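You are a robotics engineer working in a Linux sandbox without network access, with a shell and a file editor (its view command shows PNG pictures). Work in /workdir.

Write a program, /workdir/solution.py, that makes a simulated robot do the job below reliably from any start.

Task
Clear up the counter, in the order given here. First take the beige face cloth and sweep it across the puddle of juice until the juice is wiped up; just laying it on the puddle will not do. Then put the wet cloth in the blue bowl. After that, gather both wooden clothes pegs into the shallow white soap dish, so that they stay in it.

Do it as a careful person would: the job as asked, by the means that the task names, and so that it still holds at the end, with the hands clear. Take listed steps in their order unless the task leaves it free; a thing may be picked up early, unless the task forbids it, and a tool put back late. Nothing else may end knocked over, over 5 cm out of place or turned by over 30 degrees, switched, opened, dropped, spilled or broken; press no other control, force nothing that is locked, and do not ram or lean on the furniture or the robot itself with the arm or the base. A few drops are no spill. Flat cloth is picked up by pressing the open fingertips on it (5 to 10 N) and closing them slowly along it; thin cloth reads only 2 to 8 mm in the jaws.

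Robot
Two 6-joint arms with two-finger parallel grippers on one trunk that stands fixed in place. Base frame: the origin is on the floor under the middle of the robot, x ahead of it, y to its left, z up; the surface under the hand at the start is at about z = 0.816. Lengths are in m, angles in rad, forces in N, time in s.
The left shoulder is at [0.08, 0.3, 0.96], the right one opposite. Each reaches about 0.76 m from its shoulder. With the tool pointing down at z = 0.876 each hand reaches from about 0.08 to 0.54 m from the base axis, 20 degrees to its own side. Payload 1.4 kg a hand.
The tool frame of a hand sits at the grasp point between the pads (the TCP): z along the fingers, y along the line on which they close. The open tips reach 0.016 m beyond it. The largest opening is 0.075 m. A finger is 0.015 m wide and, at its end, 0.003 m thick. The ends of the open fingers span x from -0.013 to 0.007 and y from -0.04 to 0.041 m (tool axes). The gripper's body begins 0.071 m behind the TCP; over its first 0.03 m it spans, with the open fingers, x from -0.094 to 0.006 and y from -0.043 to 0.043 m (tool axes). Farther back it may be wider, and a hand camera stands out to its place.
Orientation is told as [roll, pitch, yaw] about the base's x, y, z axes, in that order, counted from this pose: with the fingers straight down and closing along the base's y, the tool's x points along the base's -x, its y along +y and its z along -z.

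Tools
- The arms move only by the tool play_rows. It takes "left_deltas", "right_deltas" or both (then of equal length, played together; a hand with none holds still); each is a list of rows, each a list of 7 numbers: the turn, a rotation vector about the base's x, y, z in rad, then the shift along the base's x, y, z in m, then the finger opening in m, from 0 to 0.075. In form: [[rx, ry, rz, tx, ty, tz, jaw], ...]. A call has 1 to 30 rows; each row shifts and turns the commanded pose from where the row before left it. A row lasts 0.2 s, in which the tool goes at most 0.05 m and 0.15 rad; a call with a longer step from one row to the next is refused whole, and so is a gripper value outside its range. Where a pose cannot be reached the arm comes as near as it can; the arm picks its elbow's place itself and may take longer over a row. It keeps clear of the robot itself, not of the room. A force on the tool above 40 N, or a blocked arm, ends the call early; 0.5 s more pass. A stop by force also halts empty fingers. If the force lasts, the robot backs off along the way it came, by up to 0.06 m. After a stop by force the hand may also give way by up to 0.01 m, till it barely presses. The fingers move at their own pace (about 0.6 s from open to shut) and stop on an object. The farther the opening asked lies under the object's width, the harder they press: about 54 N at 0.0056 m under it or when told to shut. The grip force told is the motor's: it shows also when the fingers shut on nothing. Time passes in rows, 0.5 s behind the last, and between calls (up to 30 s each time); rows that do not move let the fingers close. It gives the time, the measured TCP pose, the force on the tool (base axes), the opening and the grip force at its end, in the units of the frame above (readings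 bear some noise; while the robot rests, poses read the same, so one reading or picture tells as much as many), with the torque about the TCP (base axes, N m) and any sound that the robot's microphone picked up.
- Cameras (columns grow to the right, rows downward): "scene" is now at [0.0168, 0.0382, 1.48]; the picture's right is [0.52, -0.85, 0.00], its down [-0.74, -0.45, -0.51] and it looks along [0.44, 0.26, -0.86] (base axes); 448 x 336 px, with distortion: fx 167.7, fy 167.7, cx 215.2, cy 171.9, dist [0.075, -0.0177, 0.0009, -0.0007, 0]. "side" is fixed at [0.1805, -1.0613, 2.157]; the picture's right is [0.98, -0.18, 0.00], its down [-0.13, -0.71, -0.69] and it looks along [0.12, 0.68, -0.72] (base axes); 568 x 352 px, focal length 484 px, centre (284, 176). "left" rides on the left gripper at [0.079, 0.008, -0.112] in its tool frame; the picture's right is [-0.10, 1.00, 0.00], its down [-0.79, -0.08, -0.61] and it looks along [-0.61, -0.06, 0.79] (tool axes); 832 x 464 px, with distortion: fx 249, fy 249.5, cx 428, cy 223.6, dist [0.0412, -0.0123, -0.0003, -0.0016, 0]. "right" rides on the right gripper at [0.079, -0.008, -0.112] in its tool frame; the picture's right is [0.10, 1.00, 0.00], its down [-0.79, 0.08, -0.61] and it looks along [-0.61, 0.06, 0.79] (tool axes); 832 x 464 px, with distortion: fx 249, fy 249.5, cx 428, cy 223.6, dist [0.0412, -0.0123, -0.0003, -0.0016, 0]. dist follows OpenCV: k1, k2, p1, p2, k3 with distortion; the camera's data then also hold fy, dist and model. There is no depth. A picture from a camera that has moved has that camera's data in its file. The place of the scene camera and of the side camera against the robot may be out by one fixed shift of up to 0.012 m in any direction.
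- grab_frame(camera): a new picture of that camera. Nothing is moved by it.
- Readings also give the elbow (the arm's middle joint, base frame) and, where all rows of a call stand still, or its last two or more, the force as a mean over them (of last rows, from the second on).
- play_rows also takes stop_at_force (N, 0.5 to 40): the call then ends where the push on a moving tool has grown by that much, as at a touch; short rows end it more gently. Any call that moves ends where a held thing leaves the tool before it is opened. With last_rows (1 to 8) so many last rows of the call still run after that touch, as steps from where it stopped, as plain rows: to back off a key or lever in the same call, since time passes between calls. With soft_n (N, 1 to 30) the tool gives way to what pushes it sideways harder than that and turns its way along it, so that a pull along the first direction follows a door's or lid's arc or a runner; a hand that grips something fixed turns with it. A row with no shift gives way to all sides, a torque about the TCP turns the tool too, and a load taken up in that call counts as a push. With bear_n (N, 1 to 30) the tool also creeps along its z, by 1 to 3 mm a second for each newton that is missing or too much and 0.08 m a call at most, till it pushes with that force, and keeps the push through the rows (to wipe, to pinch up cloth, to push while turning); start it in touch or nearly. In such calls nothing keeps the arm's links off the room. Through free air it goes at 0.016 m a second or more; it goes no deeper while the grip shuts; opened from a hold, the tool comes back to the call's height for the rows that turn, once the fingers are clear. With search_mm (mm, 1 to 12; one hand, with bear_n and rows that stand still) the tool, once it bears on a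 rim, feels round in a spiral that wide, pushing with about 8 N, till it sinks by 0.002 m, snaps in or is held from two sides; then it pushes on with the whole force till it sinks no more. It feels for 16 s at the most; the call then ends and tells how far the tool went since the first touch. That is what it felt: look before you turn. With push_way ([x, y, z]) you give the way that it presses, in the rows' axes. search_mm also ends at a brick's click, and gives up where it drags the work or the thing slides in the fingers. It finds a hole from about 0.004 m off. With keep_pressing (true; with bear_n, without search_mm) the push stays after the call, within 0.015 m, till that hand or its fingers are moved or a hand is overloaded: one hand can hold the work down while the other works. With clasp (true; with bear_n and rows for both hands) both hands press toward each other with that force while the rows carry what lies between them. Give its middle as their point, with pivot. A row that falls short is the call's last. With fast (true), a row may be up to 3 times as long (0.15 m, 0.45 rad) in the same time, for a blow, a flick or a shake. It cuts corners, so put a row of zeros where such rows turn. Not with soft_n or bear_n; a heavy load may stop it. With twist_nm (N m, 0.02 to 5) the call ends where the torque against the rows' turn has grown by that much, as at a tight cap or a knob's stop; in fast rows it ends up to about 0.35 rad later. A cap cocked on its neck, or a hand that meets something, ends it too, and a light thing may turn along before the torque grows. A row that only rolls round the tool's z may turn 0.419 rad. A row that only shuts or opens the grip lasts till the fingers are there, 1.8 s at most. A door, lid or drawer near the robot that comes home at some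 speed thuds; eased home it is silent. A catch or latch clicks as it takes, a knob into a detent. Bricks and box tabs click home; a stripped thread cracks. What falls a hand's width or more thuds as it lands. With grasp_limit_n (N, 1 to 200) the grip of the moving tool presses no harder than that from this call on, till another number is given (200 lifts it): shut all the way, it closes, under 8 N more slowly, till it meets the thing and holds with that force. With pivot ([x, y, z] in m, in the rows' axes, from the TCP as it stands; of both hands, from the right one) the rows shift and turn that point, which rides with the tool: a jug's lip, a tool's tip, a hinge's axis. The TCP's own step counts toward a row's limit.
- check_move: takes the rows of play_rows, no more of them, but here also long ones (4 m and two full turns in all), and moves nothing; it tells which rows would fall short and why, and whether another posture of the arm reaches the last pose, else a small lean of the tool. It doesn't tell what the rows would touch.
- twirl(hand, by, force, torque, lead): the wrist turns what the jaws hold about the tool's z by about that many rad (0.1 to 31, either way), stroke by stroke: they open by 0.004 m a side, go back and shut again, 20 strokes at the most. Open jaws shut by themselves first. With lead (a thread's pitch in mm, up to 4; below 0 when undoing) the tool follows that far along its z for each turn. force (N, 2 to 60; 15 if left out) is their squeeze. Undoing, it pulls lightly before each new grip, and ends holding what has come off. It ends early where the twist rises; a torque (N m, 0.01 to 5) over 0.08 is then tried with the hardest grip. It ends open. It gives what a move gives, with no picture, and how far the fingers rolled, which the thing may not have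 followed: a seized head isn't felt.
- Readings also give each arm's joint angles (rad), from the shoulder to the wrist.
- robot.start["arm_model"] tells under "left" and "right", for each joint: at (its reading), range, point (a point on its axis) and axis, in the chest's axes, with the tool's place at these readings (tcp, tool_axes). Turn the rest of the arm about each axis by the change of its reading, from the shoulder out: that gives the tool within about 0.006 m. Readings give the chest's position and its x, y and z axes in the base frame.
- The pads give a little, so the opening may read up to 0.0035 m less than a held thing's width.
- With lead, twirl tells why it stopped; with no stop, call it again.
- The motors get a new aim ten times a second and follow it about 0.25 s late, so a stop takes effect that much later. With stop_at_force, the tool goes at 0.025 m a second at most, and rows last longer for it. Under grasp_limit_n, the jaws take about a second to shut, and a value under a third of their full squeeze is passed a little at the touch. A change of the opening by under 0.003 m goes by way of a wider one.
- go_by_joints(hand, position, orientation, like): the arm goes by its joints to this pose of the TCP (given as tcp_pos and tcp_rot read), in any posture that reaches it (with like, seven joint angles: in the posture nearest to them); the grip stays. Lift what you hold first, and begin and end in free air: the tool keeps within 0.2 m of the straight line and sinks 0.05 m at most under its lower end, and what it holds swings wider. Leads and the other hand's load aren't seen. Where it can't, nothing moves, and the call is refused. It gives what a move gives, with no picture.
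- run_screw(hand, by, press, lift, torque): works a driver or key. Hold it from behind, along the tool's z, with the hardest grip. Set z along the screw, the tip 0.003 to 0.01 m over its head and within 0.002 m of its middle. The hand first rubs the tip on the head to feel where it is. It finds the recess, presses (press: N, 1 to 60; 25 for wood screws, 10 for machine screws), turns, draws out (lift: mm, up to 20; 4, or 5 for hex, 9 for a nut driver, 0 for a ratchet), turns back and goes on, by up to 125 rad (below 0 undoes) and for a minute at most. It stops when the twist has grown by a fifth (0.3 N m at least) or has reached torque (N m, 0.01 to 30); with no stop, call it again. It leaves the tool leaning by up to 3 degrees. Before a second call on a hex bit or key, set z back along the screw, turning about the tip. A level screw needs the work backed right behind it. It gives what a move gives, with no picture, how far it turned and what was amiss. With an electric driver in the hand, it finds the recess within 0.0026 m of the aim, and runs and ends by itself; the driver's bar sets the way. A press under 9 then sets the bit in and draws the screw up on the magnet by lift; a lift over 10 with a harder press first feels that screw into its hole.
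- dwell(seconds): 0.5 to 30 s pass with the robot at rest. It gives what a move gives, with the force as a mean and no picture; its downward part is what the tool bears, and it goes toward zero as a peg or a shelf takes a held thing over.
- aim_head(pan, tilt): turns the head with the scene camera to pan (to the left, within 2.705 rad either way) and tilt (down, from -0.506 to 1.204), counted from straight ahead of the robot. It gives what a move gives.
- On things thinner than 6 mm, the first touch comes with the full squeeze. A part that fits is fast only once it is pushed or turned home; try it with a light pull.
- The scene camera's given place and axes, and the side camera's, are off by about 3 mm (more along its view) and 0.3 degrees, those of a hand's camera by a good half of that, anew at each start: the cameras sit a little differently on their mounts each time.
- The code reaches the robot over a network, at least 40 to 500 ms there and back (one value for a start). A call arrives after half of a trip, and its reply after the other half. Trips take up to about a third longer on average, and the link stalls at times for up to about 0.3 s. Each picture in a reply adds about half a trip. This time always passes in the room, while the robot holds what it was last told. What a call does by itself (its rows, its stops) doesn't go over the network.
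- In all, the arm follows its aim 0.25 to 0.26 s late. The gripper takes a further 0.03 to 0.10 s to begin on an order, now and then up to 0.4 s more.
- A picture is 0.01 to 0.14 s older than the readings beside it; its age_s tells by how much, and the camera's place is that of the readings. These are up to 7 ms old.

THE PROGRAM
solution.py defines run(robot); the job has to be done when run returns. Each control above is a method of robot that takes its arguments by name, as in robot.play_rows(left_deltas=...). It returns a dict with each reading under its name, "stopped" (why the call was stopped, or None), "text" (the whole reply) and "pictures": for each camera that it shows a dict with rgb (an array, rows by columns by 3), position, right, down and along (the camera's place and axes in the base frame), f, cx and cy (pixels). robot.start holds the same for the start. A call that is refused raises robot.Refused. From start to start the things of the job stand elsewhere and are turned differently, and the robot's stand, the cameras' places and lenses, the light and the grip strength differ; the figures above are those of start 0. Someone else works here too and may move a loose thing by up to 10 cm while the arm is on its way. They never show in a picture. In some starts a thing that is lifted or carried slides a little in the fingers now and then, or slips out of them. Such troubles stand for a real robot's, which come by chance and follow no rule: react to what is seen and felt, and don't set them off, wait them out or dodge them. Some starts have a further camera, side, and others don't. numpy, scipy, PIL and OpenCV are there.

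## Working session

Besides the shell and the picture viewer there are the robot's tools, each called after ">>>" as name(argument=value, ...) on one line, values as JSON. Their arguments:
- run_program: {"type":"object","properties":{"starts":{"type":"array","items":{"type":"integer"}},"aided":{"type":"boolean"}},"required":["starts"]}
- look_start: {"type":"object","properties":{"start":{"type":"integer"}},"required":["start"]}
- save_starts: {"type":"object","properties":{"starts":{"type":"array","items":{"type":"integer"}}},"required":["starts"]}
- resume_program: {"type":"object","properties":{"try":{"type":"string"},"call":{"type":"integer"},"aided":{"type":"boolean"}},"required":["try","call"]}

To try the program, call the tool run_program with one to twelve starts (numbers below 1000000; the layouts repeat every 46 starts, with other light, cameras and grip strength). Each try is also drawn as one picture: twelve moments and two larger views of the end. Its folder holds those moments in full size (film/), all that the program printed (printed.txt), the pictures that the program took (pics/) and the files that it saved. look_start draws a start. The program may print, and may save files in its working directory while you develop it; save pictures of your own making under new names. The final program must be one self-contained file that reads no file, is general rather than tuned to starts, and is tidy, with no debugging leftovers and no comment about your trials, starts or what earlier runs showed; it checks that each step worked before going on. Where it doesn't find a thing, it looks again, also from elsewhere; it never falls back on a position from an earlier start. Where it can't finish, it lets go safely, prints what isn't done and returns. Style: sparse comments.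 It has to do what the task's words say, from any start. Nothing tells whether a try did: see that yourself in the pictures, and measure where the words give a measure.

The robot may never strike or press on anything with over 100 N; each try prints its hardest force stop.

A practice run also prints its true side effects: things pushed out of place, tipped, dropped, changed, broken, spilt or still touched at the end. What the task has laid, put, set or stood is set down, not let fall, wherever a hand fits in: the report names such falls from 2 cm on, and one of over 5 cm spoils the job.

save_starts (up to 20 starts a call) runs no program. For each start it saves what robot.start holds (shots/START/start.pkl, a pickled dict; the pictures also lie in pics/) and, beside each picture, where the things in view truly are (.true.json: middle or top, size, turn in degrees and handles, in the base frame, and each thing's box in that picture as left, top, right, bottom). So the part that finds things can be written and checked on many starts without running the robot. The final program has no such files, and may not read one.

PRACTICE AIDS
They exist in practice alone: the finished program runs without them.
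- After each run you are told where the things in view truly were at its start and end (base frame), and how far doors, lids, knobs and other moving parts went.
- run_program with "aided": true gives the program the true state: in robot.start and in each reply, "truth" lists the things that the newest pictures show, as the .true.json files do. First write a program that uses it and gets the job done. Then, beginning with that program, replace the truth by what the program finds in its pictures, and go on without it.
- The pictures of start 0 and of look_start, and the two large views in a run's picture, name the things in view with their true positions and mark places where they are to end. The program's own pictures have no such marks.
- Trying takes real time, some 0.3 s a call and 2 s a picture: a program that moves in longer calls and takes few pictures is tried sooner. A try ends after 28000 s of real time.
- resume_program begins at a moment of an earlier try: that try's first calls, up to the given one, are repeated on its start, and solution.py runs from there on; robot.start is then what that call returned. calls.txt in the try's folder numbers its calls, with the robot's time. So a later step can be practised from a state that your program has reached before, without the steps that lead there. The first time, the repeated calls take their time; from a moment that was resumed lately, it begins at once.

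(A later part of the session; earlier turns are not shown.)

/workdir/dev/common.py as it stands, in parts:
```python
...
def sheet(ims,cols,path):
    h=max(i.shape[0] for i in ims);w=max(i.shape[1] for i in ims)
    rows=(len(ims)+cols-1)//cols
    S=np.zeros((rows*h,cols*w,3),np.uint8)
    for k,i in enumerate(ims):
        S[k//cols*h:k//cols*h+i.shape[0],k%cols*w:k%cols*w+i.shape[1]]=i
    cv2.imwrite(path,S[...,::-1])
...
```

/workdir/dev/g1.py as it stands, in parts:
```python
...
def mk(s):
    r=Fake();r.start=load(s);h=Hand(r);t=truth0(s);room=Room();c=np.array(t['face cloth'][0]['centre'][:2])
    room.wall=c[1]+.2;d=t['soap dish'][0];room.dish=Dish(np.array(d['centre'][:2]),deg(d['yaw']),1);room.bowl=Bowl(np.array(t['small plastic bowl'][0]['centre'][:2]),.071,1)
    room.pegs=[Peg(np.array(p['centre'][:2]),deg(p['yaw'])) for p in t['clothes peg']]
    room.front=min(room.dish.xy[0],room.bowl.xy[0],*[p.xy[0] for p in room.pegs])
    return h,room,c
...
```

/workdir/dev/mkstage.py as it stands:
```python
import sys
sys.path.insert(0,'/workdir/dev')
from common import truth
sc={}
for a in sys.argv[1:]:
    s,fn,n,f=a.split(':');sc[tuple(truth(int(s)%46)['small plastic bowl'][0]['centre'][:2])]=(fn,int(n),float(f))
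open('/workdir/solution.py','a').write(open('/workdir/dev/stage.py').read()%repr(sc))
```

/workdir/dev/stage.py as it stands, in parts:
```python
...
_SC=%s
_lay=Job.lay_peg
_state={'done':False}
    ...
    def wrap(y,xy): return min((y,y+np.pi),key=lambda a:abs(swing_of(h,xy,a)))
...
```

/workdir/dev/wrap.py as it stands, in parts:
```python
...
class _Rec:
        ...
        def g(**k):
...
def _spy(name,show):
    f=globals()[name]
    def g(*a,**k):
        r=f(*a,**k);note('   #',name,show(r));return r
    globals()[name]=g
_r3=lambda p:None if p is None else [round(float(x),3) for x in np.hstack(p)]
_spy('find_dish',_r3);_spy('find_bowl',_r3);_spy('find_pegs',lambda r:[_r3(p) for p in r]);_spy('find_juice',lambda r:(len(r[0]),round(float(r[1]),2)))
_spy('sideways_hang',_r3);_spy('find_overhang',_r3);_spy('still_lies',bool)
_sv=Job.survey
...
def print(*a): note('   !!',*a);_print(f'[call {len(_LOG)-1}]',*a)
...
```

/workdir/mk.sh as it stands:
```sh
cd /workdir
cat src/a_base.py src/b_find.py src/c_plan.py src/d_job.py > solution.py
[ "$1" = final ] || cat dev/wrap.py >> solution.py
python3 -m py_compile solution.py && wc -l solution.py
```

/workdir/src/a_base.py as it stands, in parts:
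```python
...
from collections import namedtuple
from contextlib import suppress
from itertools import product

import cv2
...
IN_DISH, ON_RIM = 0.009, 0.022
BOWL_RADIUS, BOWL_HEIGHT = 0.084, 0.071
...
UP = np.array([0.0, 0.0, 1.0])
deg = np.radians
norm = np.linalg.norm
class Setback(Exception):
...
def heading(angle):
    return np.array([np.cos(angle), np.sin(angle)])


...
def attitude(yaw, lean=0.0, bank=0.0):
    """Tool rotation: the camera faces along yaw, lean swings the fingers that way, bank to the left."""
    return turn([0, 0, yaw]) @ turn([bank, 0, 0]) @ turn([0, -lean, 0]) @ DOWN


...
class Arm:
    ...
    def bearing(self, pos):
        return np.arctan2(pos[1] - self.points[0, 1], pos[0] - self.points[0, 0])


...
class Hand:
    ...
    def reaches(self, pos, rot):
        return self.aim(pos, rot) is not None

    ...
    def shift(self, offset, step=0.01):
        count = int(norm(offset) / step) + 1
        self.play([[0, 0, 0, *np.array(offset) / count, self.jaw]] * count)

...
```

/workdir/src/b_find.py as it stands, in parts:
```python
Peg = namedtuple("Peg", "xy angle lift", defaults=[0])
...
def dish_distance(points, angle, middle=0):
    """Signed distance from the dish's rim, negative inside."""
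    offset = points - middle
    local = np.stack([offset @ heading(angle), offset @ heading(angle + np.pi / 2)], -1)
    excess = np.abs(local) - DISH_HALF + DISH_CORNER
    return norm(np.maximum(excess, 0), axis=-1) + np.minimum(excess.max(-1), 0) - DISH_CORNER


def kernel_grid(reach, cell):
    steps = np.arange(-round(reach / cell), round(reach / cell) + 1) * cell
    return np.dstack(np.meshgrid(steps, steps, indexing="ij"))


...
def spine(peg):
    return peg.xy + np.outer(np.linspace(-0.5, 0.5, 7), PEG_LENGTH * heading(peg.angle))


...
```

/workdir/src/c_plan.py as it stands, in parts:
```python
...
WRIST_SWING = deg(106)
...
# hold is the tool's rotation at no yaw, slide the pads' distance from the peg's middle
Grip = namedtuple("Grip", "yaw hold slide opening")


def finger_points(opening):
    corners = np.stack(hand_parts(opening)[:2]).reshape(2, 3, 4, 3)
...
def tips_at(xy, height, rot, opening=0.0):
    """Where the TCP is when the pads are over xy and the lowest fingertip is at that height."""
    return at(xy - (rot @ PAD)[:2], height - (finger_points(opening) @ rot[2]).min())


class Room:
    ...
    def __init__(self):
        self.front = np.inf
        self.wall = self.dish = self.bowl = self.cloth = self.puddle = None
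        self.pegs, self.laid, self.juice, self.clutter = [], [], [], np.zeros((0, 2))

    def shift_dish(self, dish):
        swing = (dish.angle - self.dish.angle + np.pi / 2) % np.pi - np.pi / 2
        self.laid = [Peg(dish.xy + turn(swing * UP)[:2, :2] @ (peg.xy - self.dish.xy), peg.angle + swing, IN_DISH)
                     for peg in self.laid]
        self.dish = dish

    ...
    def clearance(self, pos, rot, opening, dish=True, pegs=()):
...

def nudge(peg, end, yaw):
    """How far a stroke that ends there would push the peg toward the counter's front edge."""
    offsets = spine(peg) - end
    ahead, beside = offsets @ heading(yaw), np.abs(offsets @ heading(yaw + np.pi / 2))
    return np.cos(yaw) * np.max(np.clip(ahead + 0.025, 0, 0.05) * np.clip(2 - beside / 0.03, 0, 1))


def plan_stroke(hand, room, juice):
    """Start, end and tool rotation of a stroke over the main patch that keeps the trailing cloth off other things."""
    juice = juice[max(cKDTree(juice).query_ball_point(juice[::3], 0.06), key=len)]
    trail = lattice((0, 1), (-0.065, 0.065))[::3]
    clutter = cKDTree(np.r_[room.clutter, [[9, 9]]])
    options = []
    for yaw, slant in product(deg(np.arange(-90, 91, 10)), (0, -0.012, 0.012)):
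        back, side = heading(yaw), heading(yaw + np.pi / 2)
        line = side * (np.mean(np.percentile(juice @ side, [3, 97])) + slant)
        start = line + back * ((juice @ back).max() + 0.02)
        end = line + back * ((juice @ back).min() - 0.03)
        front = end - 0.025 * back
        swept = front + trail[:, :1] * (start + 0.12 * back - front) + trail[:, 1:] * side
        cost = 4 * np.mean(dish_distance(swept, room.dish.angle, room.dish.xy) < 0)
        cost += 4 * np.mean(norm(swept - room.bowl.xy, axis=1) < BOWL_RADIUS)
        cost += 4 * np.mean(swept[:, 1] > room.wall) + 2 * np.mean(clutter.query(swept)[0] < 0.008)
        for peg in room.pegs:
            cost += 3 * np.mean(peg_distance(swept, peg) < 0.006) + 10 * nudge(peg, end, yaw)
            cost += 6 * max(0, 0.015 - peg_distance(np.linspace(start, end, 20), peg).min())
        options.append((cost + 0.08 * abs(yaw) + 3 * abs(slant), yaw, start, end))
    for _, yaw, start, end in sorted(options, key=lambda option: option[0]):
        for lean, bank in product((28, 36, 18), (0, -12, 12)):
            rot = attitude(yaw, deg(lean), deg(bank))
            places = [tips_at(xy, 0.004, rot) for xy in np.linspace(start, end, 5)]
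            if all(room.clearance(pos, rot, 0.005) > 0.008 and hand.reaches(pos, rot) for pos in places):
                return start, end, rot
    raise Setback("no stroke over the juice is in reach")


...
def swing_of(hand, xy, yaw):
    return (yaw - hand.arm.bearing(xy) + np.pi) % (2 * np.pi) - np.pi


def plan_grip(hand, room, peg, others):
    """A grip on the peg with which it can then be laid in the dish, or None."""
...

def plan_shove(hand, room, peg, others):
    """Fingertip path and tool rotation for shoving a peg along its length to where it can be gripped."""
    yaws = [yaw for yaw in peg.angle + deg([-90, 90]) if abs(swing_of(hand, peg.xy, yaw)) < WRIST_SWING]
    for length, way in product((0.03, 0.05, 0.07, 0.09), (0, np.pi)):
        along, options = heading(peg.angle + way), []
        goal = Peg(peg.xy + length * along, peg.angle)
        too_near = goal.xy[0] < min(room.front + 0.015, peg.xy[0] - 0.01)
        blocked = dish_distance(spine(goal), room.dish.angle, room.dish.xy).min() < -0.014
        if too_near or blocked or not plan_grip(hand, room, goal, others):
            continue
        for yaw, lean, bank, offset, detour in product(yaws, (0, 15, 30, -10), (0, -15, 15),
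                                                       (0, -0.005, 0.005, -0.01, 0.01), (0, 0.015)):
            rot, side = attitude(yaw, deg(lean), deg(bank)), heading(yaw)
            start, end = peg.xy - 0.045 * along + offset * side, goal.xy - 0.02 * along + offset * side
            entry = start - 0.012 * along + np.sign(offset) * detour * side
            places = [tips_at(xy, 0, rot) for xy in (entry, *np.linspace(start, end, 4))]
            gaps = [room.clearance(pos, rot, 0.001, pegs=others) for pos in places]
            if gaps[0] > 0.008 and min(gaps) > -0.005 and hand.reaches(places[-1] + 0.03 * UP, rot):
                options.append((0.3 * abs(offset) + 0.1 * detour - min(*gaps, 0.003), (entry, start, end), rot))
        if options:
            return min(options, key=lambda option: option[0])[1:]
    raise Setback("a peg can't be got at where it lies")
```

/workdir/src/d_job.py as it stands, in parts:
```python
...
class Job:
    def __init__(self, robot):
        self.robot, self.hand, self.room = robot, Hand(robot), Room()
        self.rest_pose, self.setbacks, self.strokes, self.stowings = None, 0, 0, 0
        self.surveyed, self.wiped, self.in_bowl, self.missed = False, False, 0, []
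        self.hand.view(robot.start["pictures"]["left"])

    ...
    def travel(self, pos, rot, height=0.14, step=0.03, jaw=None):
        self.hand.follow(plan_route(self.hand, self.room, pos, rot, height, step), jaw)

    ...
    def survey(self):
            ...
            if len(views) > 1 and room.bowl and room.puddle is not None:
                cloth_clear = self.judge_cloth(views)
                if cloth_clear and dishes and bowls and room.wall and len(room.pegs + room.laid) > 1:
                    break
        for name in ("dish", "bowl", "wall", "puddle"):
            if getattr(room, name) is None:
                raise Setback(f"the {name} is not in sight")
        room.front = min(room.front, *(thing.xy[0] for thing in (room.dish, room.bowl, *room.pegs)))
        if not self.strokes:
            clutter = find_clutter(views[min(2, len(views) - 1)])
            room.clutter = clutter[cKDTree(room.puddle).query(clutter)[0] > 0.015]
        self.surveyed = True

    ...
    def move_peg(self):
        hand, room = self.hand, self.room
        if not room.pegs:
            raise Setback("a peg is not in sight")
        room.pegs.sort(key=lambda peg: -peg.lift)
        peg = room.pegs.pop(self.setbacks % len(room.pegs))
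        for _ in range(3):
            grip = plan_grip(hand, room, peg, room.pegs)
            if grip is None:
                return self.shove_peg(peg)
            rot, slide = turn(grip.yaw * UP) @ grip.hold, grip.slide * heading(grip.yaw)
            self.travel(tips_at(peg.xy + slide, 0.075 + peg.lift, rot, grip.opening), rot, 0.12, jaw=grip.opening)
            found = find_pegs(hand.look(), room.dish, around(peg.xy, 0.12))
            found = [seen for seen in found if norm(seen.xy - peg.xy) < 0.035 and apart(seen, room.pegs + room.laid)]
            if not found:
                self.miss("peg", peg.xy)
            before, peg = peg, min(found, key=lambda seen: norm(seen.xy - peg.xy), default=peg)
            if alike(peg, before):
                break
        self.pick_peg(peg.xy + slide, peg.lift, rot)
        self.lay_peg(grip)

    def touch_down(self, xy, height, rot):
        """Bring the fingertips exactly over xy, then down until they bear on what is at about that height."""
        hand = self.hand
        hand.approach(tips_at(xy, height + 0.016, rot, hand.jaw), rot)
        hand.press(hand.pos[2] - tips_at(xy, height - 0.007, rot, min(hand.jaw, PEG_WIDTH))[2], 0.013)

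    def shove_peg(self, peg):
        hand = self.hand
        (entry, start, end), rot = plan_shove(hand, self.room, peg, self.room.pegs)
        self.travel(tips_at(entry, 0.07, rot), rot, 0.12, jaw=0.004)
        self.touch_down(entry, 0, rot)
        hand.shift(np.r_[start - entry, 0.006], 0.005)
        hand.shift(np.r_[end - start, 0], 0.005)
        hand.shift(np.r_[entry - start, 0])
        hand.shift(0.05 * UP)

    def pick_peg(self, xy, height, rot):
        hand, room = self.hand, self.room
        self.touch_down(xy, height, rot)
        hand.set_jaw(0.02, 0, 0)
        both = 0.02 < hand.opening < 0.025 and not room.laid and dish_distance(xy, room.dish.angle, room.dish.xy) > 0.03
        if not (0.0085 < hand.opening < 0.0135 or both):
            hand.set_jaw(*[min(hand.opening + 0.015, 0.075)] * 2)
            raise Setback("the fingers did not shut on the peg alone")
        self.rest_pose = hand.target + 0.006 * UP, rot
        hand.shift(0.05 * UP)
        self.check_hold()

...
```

View /workdir/dev/a.png

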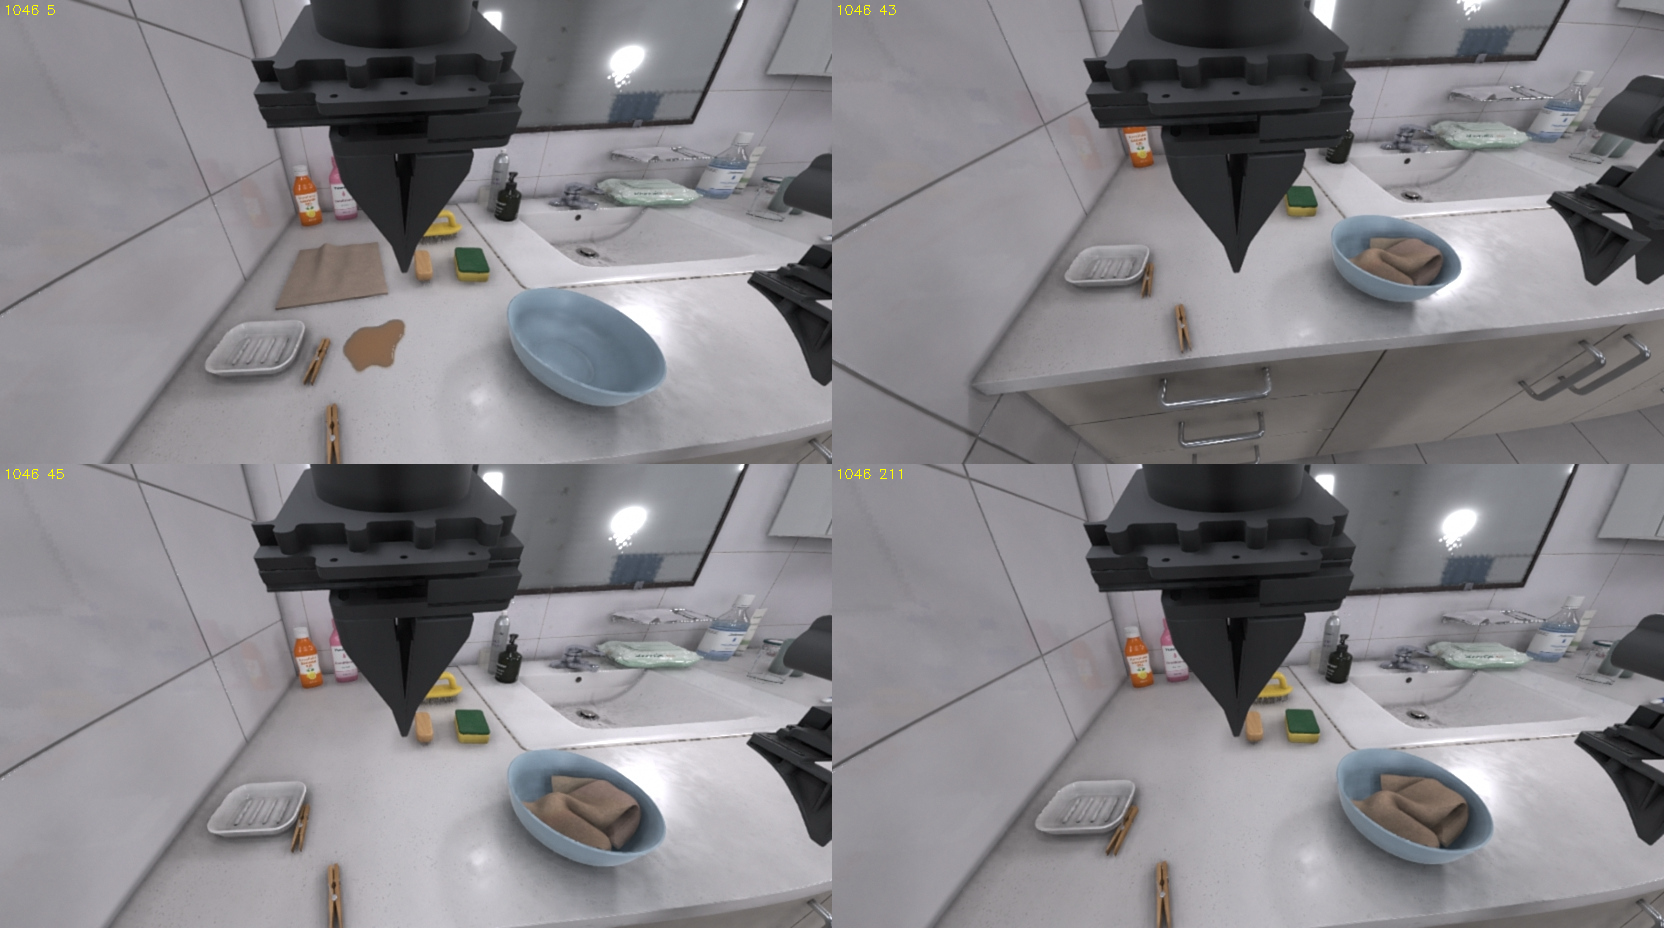

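```bash
cd /workdir && cat dev/stage.py dev/g1.py dev/g2.py; ls -d runs/02[012]*; head -3 runs/022*/printed.txt | cut -c1-200 | head -30
```

```text
# test hook: lay the first peg in an awkward place
_SC=%s
_lay=Job.lay_peg
_state={'done':False}
def _hl(s,grip):
    if _state['done']: return _lay(s,grip)
    _state['done']=True
    t=[x for x in s.robot.start['truth'] if 'bowl' in x['name']][0]['centre']
    kind,arg,_=_SC[min(_SC,key=lambda k:abs(k[0]-t[0])+abs(k[1]-t[1]))]
    h,room=s.hand,s.room;d=room.dish
    outs=[d.angle+k*np.pi/2 for k in range(4)];k=int(np.argmin([np.sin(a) for a in outs]));out=outs[k];edge=d.xy+DISH_HALF[k%%2]*heading(out)
    def wrap(y,xy): return min((y,y+np.pi),key=lambda a:abs(swing_of(h,xy,a)))
    if kind=='beside':
        o=room.pegs[0];yaw=wrap(o.angle,o.xy);push=heading(yaw+np.pi/2);push*=np.sign(push[0]+push[1]);xy=o.xy+.03*push;z=0;push=-push*(.024+arg/1000)
    elif kind=='hug':
        xy=edge+.02*heading(out);yaw=wrap(out+np.pi/2,xy);z=0;push=-.028*heading(out)
    elif kind=='rim':
        xy=edge+arg/1000*heading(out);yaw=wrap(out,xy);z=.024;push=None
    rot=turn(yaw*UP)@grip.hold
    s.travel(tips_at(xy,.05,rot),rot,.07,step=.02);s.touch_down(xy,z,rot)
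    h.set_jaw(.03,.03);h.shift(.05*UP)
    if push is not None:
        a=xy-push/norm(push)*.025;h.set_jaw(.004,.004);h.move((tips_at(a,.05,rot),rot));s.touch_down(a,0,rot);h.shift([0,0,.006])
        h.shift(np.r_[push+push/norm(push)*.012,0],.005);h.shift(np.r_[-push/2,0]);h.shift(.05*UP)
    note('   !! HOOK staged',kind)
Job.lay_peg=_hl
# plan grips for all layouts, and random peg positions near the dish
from rp import *
from common import load
import time
rng=np.random.default_rng(0)
def mk(s):
    r=Fake();r.start=load(s);h=Hand(r);t=truth0(s);room=Room();c=np.array(t['face cloth'][0]['centre'][:2])
    room.wall=c[1]+.2;d=t['soap dish'][0];room.dish=Dish(np.array(d['centre'][:2]),deg(d['yaw']),1);room.bowl=Bowl(np.array(t['small plastic bowl'][0]['centre'][:2]),.071,1)
    room.pegs=[Peg(np.array(p['centre'][:2]),deg(p['yaw'])) for p in t['clothes peg']]
    room.front=min(room.dish.xy[0],room.bowl.xy[0],*[p.xy[0] for p in room.pegs])
    return h,room,c
if __name__=='__main__':
  for s in range(46):
    h,room,c=mk(s)
    out=[]
    for i,p in enumerate(room.pegs):
        t0=time.time();g=plan_grip(h,room,p,[room.pegs[1-i]])
        out.append((None if g is None else (round(np.degrees(g[0]-p.angle)),np.degrees(Rotation.from_matrix(g[1]@DOWN).as_euler('xyz')).round()[:2].tolist(),g[2]),round(time.time()-t0,1)))
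    print(s,out)
from g1 import *
ims=[]
n=0
for s in range(0,46,2):
    h,room,c=mk(s);d=room.dish
    for k in range(2):
        # a peg close to the dish's side
        for _ in range(1000):
            p=Peg(d.xy+rng.uniform(-.1,.1,2),rng.uniform(0,np.pi) if k else d.angle+rng.choice([0,np.pi/2])+rng.normal()*.1)
            m=dish_distance(spine(p),d.angle,d.xy).min()
            if -0.004<m<0.012 and p.xy[0]>c[0]-.37 and spine(p)[:,1].max()<room.wall-.01: break
        t0=time.time();g=plan_grip(h,room,p,[]);t1=time.time();res='grip'
        im=np.full((200,200,3),200,np.uint8);K=700
        P=lambda q:(int(100+(d.xy[1]-q[1])*K),int(100+(d.xy[0]-q[0])*K))
        G=d.xy+kernel_grid(.08,.002).reshape(-1,2)
        for q in G[np.abs(dish_distance(G,d.angle,d.xy))<.001]: cv2.circle(im,P(q),0,(255,255,255),-1)
        cv2.line(im,P((0,room.wall)),P((2,room.wall)),(0,0,0),1);cv2.line(im,P((c[0]-.39,-1)),P((c[0]-.39,1)),(0,0,0),1)
        cv2.circle(im,P(room.bowl.xy),int(.084*K),(60,90,200),1)
        cv2.line(im,P(spine(p)[0]),P(spine(p)[-1]),(110,50,0),7)
        if g is None:
            try:
                (e,a,b),rot=plan_shove(h,room,p,[]);res='shove';cv2.line(im,P(e),P(a),(255,0,0),1);cv2.arrowedLine(im,P(a),P(b),(255,0,0),1)
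            except Setback: res='NONE'
        else:
            for sg in (-1,1): cv2.circle(im,P(p.xy+g.slide*heading(g.yaw)+sg*g.opening/2*heading(g[0]+np.pi/2)),2,(0,160,0),-1)
        print(s,k,round(m,3),res,round(t1-t0,1),round(time.time()-t1,1),flush=True)
        cv2.putText(im,f'{s} {res}',(3,14),0,.45,(0,0,0),1);im[:,-1]=0;im[-1]=0;ims.append(im)
sheet(ims,8,'a.png')
runs/020_start51
runs/020_start52
runs/020_start54
runs/020_start55
runs/020_start56
runs/020_start59
runs/021_start53
runs/021_start54
runs/021_start56
runs/021_start57
runs/021_start58
runs/021_start59
runs/022_start57
runs/022_start58
runs/022_start59
runs/022_start60
runs/022_start62
runs/022_start63
==> runs/022_start57/printed.txt <==
[call 60] Setback: the peg is not seen where it was
[call 94] Setback: the peg is not seen where it was
[call 127] Setback: the peg is not seen where it was

==> runs/022_start58/printed.txt <==

==> runs/022_start59/printed.txt <==

==> runs/022_start60/printed.txt <==

==> runs/022_start62/printed.txt <==

==> runs/022_start63/printed.txt <==
```

```bash
cd /workdir && cp -r src src_v4 && python3 - <<'E'
def sub(f,a,b):
    s=open(f).read(); assert s.count(a)==1,(f,a,s.count(a)); open(f,'w').write(s.replace(a,b))
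sub('src/a_base.py','from contextlib import suppress\n','from contextlib import suppress\nfrom copy import copy\n')
P='src/c_plan.py'
sub(P,'''        self.wall = self.dish = self.bowl = self.cloth = self.puddle = None
''','''        self.wall = self.dish = self.dish_home = self.bowl = self.cloth = self.puddle = None
''')
sub(P,'''def nudge(peg, end, yaw):
    """How far a stroke that ends there would push the peg toward the counter's front edge."""
    offsets = spine(peg) - end
    ahead, beside = offsets @ heading(yaw), np.abs(offsets @ heading(yaw + np.pi / 2))
    return np.cos(yaw) * np.max(np.clip(ahead + 0.025, 0, 0.05) * np.clip(2 - beside / 0.03, 0, 1))
''','''def dish_gap(dish, peg):
    return dish_distance(spine(peg), dish.angle, dish.xy).min()


def nudge(peg, dish, end, yaw):
    """How far a stroke that ends there would push the peg toward the counter's front edge or against the dish."""
    offsets = spine(peg) - end
    ahead, beside = offsets @ heading(yaw), np.abs(offsets @ heading(yaw + np.pi / 2))
    push = np.max(np.clip(ahead + 0.025, 0, 0.05) * np.clip(2 - beside / 0.03, 0, 1))
    closing = min(dish_gap(dish, peg), 0.025) - dish_gap(dish, peg._replace(xy=peg.xy - push * heading(yaw)))
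    return push * np.cos(yaw) + 2 * max(closing, 0)
''')
sub(P,'10 * nudge(peg, end, yaw)','10 * nudge(peg, room.dish, end, yaw)')
s=open(P).read()
i=s.index('def plan_shove')
s=s[:i]+'''def dish_may_move(room, dish, others):
    grid = dish.xy + kernel_grid(0.08, 0.004).reshape(-1, 2)
    area = grid[dish_distance(grid, dish.angle, dish.xy) < 0]
    return (norm(dish.xy - room.dish_home) < 0.032 and dish.xy[0] > min(room.front + 0.03, room.dish.xy[0] - 0.001)
            and (area[:, 1].max() < room.wall - 0.006 or dish.xy[1] < room.dish.xy[1] + 0.001)
            and norm(area - room.bowl.xy, axis=1).min() > BOWL_RADIUS
            and all(dish_gap(dish, peg) > min(0.02, dish_gap(room.dish, peg) - 0.001) for peg in others))


def plan_draw(hand, room, peg, others):
    """A push from inside that draws the dish a little way off a peg lying against it, or None."""
    dish, options = room.dish, []
    for length, angle in product((0.015, 0.025), deg(np.arange(0, 360, 15))):
        way = heading(angle)
        goal = dish._replace(xy=dish.xy + length * way)
        gain = min(dish_gap(goal, peg), 0.025) - dish_gap(dish, peg)
        if gain < -0.001 or not dish_may_move(room, goal, others):
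            continue
        ray = dish.xy + np.outer(np.arange(0, 0.06, 0.002), way)
        start = ray[dish_distance(ray, dish.angle, dish.xy) < -0.021][-1]
        end = start + (length + 0.01) * way
        for twist, lean, bank in product((0, -45, 45, -90), (0, 12), (0, 12, 24)):
            rot = attitude(hand.arm.bearing(start) + deg(twist), deg(lean), deg(bank))
            first, last = tips_at(start, IN_DISH, rot), tips_at(end, IN_DISH, rot)
            gap = min(room.clearance(first, rot, 0.004, False, room.laid), room.clearance(last, rot, 0.004, False))
            if gap > 0.005 and hand.reaches(last + 0.03 * UP, rot):
                spare = dish_distance(spine(peg), goal.angle, goal.xy).max()
                options.append((0.3 * length - gain - 0.3 * spare, goal, Push(start, start, end, IN_DISH, rot)))
                break
    for _, goal, push in sorted(options, key=lambda option: option[0])[:6]:
        after = copy(room)
        after.shift_dish(goal)
        if plan_grip(hand, after, peg._replace(lift=0), others):
            return push
    return None


def plan_shove(hand, room, peg, others, tries):
    """A push along the peg's length to where it can be gripped, aimed more squarely at it with each try."""
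    yaws = [yaw for yaw in peg.angle + deg([-90, 90]) if abs(swing_of(hand, peg.xy, yaw)) < WRIST_SWING]
    for length, way in product((0.03, 0.05, 0.07, 0.09), (0, np.pi)):
        along, options = heading(peg.angle + way), []
        goal = Peg(peg.xy + length * along, peg.angle)
        too_near = goal.xy[0] < min(room.front + 0.015, peg.xy[0] - 0.01)
        if too_near or dish_gap(room.dish, goal) < -0.014 or not plan_grip(hand, room, goal, others):
            continue
        for yaw, lean, bank, offset, detour in product(yaws, (0, 15, 30, -10), (0, -15, 15),
                                                       (0, -0.005, 0.005), (0, -0.02, 0.02)):
            rot, side = attitude(yaw, deg(lean), deg(bank)), heading(yaw)
            start, end = peg.xy - 0.045 * along + offset * side, goal.xy - 0.02 * along + offset * side
            entry = start - 0.012 * along + detour * side
            places = [tips_at(xy, 0, rot) for xy in (entry, *np.linspace(start, end, 4))]
            gaps = [room.clearance(pos, rot, 0.001, pegs=others) for pos in places]
            if gaps[0] > 0.008 and min(gaps) > -0.012 and hand.reaches(places[-1] + 0.03 * UP, rot):
                cost = (0.3 + tries) * abs(offset) + 0.1 * abs(detour) - min(*gaps, 0.003)
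                options.append((cost, Push(entry, start - 0.2 * detour * side, end - 0.2 * detour * side, 0, rot)))
        if options:
            return min(options, key=lambda option: option[0])[1]
    raise Setback("a peg can't be got at where it lies")
'''
open(P,'w').write(s)
sub(P,'''Grip = namedtuple("Grip", "yaw hold slide opening")
''','''Grip = namedtuple("Grip", "yaw hold slide opening")
# the fingertips come down at entry, to that height, and go on by way of start to end
Push = namedtuple("Push", "entry start end height rot")
''')
J='src/d_job.py'
sub(J,'self.rest_pose, self.setbacks, self.strokes, self.stowings = None, 0, 0, 0','self.rest_pose, self.setbacks, self.strokes, self.stowings, self.pushes = None, 0, 0, 0, 0')
sub(J,'''        if not self.strokes:
            clutter''','''        if room.dish_home is None or norm(room.dish.xy - room.dish_home) > 0.045:
            room.dish_home = room.dish.xy
        if not self.strokes:
            clutter''')
sub(J,'room.pegs.pop(self.setbacks % len(room.pegs))','room.pegs.pop((self.setbacks + self.pushes // 3) % len(room.pegs))')
sub(J,'return self.shove_peg(peg)','return self.free_peg(peg)')
s=open(J).read()
i=s.index('    def shove_peg');j=s.index('    def pick_peg')
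s=s[:i]+'''    def free_peg(self, peg):
        """Make room for the fingers: draw the dish off the peg, or else shove the peg itself."""
        hand, room = self.hand, self.room
        push = plan_draw(hand, room, peg, room.pegs) if dish_gap(room.dish, peg) < 0.025 and self.pushes % 3 < 2 else None
        entry, start, end, height, rot = push or plan_shove(hand, room, peg, room.pegs, self.pushes)
        self.pushes += 1
        self.travel(tips_at(entry, 0.07, rot), rot, 0.12, jaw=0.004)
        self.touch_down(entry, height, rot)
        hand.shift(np.r_[start - entry, 0.006], 0.005)
        hand.shift(np.r_[end - start, 0], 0.005)
        hand.shift(np.r_[entry - start + 0.008 * (start - end) / norm(start - end), 0])
        hand.shift(0.05 * UP)

'''+s[j:]
open(J,'w').write(s)
E
awk 'length > 120 {print FILENAME": "$0}' src/*.py
cd dev && cat > g4.py <<'E'
from g1 import *
ims=[];cnt={}
lo=int(sys.argv[1])
rng=np.random.default_rng(lo)
for s in range(lo,46,2):
    h,room,c=mk(s);d=room.dish;room.dish_home=d.xy
    for k in range(2):
        for _ in range(3000):
            p=Peg(d.xy+rng.uniform(-.1,.1,2),rng.uniform(0,np.pi) if k and s%4>1 else d.angle+rng.choice([0,np.pi/2])+rng.normal()*.1)
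            m=dish_gap(d,p)
            if -0.004<m<0.008 and p.xy[0]>c[0]-.37 and spine(p)[:,1].max()<room.wall-.01 and dish_distance(p.xy,d.angle,d.xy)<.02: break
        room.laid=[Peg(d.xy+.013*rng.choice([-1,1])*heading(d.angle+np.pi/2),d.angle+rng.normal()*.2,IN_DISH)] if k else []
        t0=time.time();g=plan_grip(h,room,p,[]);t1=time.time();res='grip'
        im=np.full((200,200,3),200,np.uint8);K=700
        P=lambda q:(int(100+(d.xy[1]-q[1])*K),int(100+(d.xy[0]-q[0])*K))
        G=d.xy+kernel_grid(.08,.002).reshape(-1,2)
        for q in G[np.abs(dish_distance(G,d.angle,d.xy))<.001]: cv2.circle(im,P(q),0,(255,255,255),-1)
        cv2.line(im,P((0,room.wall)),P((2,room.wall)),(0,0,0),1);cv2.line(im,P((c[0]-.39,-1)),P((c[0]-.39,1)),(0,0,0),1)
        cv2.circle(im,P(room.bowl.xy),int(.084*K),(60,90,200),1)
        for q in [p]+room.laid: cv2.line(im,P(spine(q)[0]),P(spine(q)[-1]),(110,50,0),7)
        if g is None:
            res='';u=plan_draw(h,room,p,[])
            if u: res='draw ';cv2.arrowedLine(im,P(u.start),P(u.end),(0,0,255),1)
            try:
                e,a,b,_,rot=plan_shove(h,room,p,[],0);res+='shove';cv2.line(im,P(e),P(a),(255,0,0),1);cv2.arrowedLine(im,P(a),P(b),(255,0,0),1)
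            except Setback: res=res or 'NONE'
        else:
            for sg in (-1,1): cv2.circle(im,P(p.xy+g.slide*heading(g.yaw)+sg*g.opening/2*heading(g[0]+np.pi/2)),2,(0,160,0),-1)
        cnt[res]=cnt.get(res,0)+1
        cv2.putText(im,f'{s} {res} {time.time()-t1:.0f}s',(3,14),0,.45,(0,0,0),1);im[:,-1]=0;im[-1]=0;ims.append(im)
sheet(ims,8,'a.png');print(cnt)
E
time python3 g4.py 0
```

```text
src/d_job.py:         push = plan_draw(hand, room, peg, room.pegs) if dish_gap(room.dish, peg) < 0.025 and self.pushes % 3 < 2 else None
{'grip': 8, 'shove': 6, 'draw ': 10, 'draw shove': 19, 'NONE': 3}
real	5m11.979s
user	5m2.849s
sys	0m0.250s
```

View /workdir/dev/a.png

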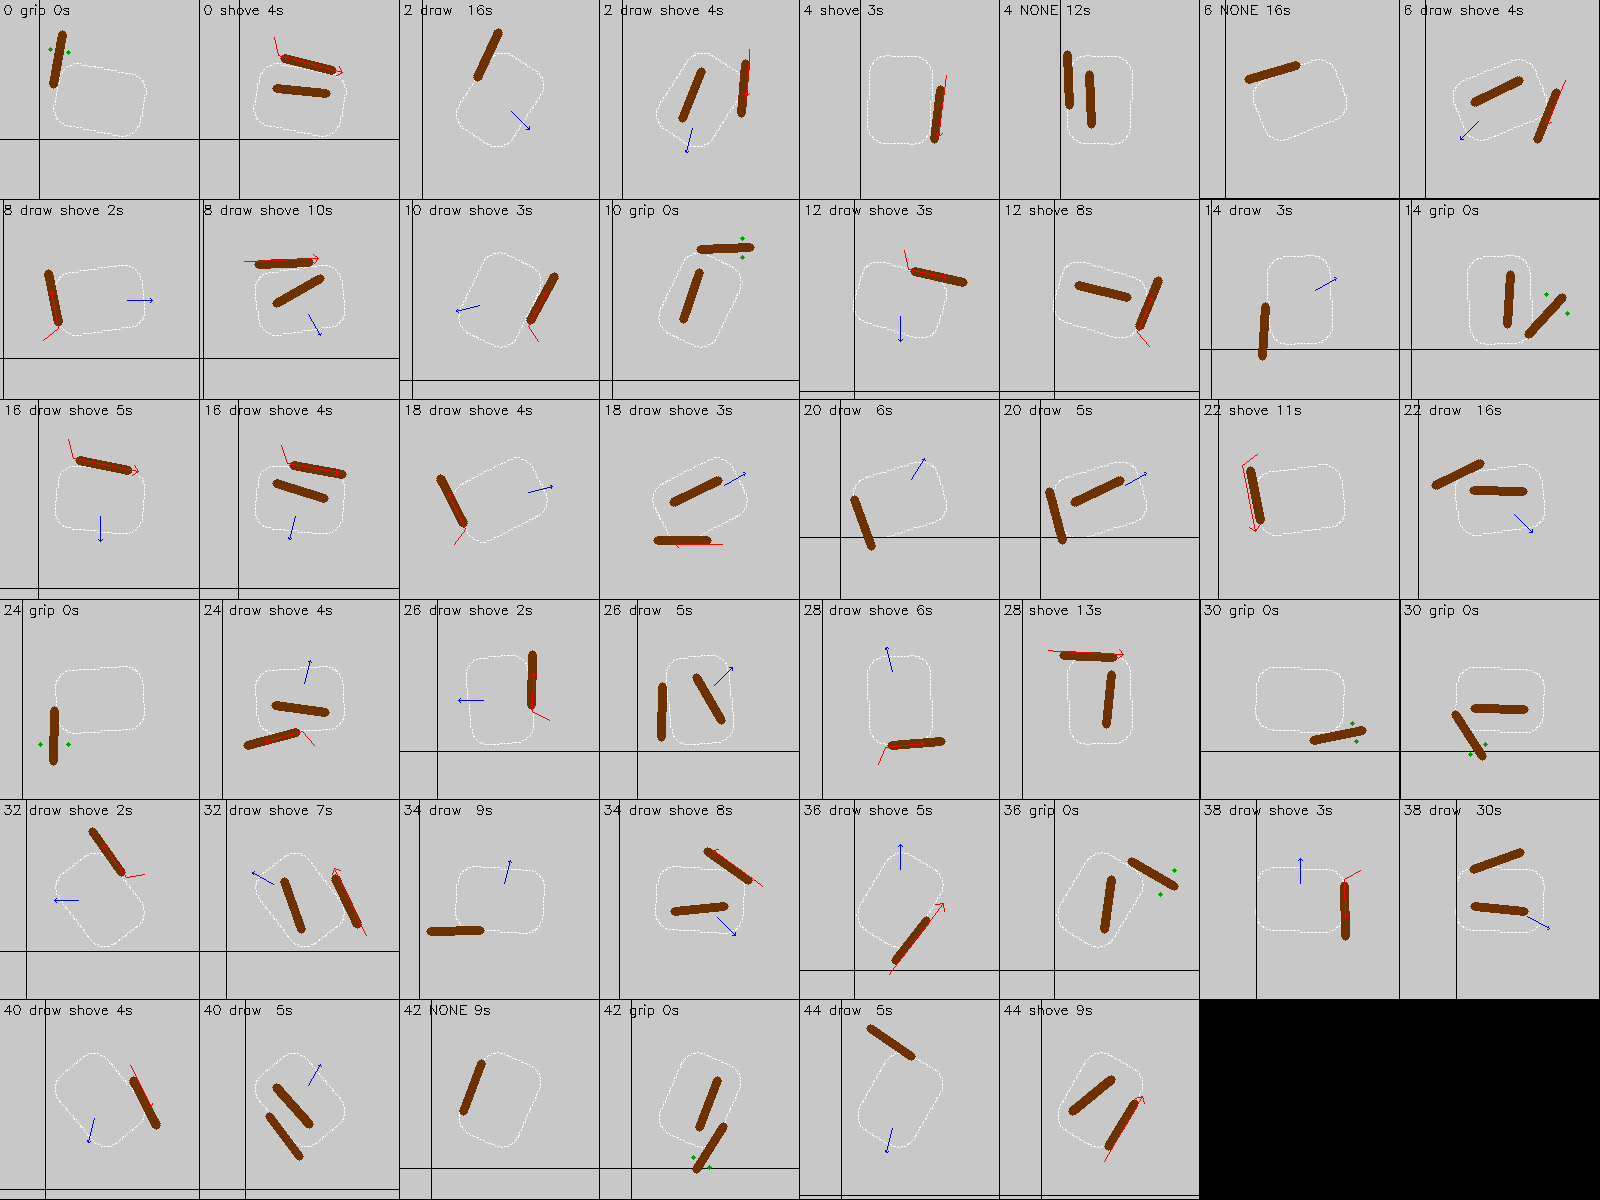

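```bash
cd /workdir && python3 - <<'E'
def sub(f,a,b):
    s=open(f).read(); assert s.count(a)==1,(f,a,s.count(a)); open(f,'w').write(s.replace(a,b))
sub('src/d_job.py','''        push = plan_draw(hand, room, peg, room.pegs) if dish_gap(room.dish, peg) < 0.025 and self.pushes % 3 < 2 else None
''','''        draw = dish_gap(room.dish, peg) < 0.025 and self.pushes % 3 < 2
        push = plan_draw(hand, room, peg, room.pegs) if draw else None
''')
sub('dev/stage.py','''    if _state['done']: return _lay(s,grip)
    _state['done']=True
    t=[x for x in s.robot.start['truth'] if 'bowl' in x['name']][0]['centre']
    kind,arg,_=_SC[min(_SC,key=lambda k:abs(k[0]-t[0])+abs(k[1]-t[1]))]
    h,room=s.hand,s.room;d=room.dish
    outs=[d.angle+k*np.pi/2 for k in range(4)];k=int(np.argmin([np.sin(a) for a in outs]));''','''    t=[x for x in s.robot.start['truth'] if 'bowl' in x['name']][0]['centre']
    kind,arg,second=_SC[min(_SC,key=lambda k:abs(k[0]-t[0])+abs(k[1]-t[1]))]
    if _state['done'] or second and not s.room.laid: return _lay(s,grip)
    _state['done']=True
    h,room=s.hand,s.room;d=room.dish
    outs=[d.angle+k*np.pi/2 for k in range(4)];k=int(np.argmax([np.cos(a-deg(arg if kind=='hug' else -90)) for a in outs]));''')
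sub('dev/wrap.py',"_spy('sideways_hang',_r3);","_spy('plan_draw',lambda r:r and _r3(r[:4]));_spy('plan_shove',lambda r:r and _r3(r[:4]));_spy('sideways_hang',_r3);")
E
sh mk.sh; python3 dev/mkstage.py 1046:hug:-90:0 1047:hug:-90:1 1036:hug:180:0 1037:hug:-90:0 1039:hug:-90:1 1043:hug:180:1 1041:hug:0:0 1045:hug:-90:1; python3 -m py_compile solution.py
```

```text
1273 solution.py
```

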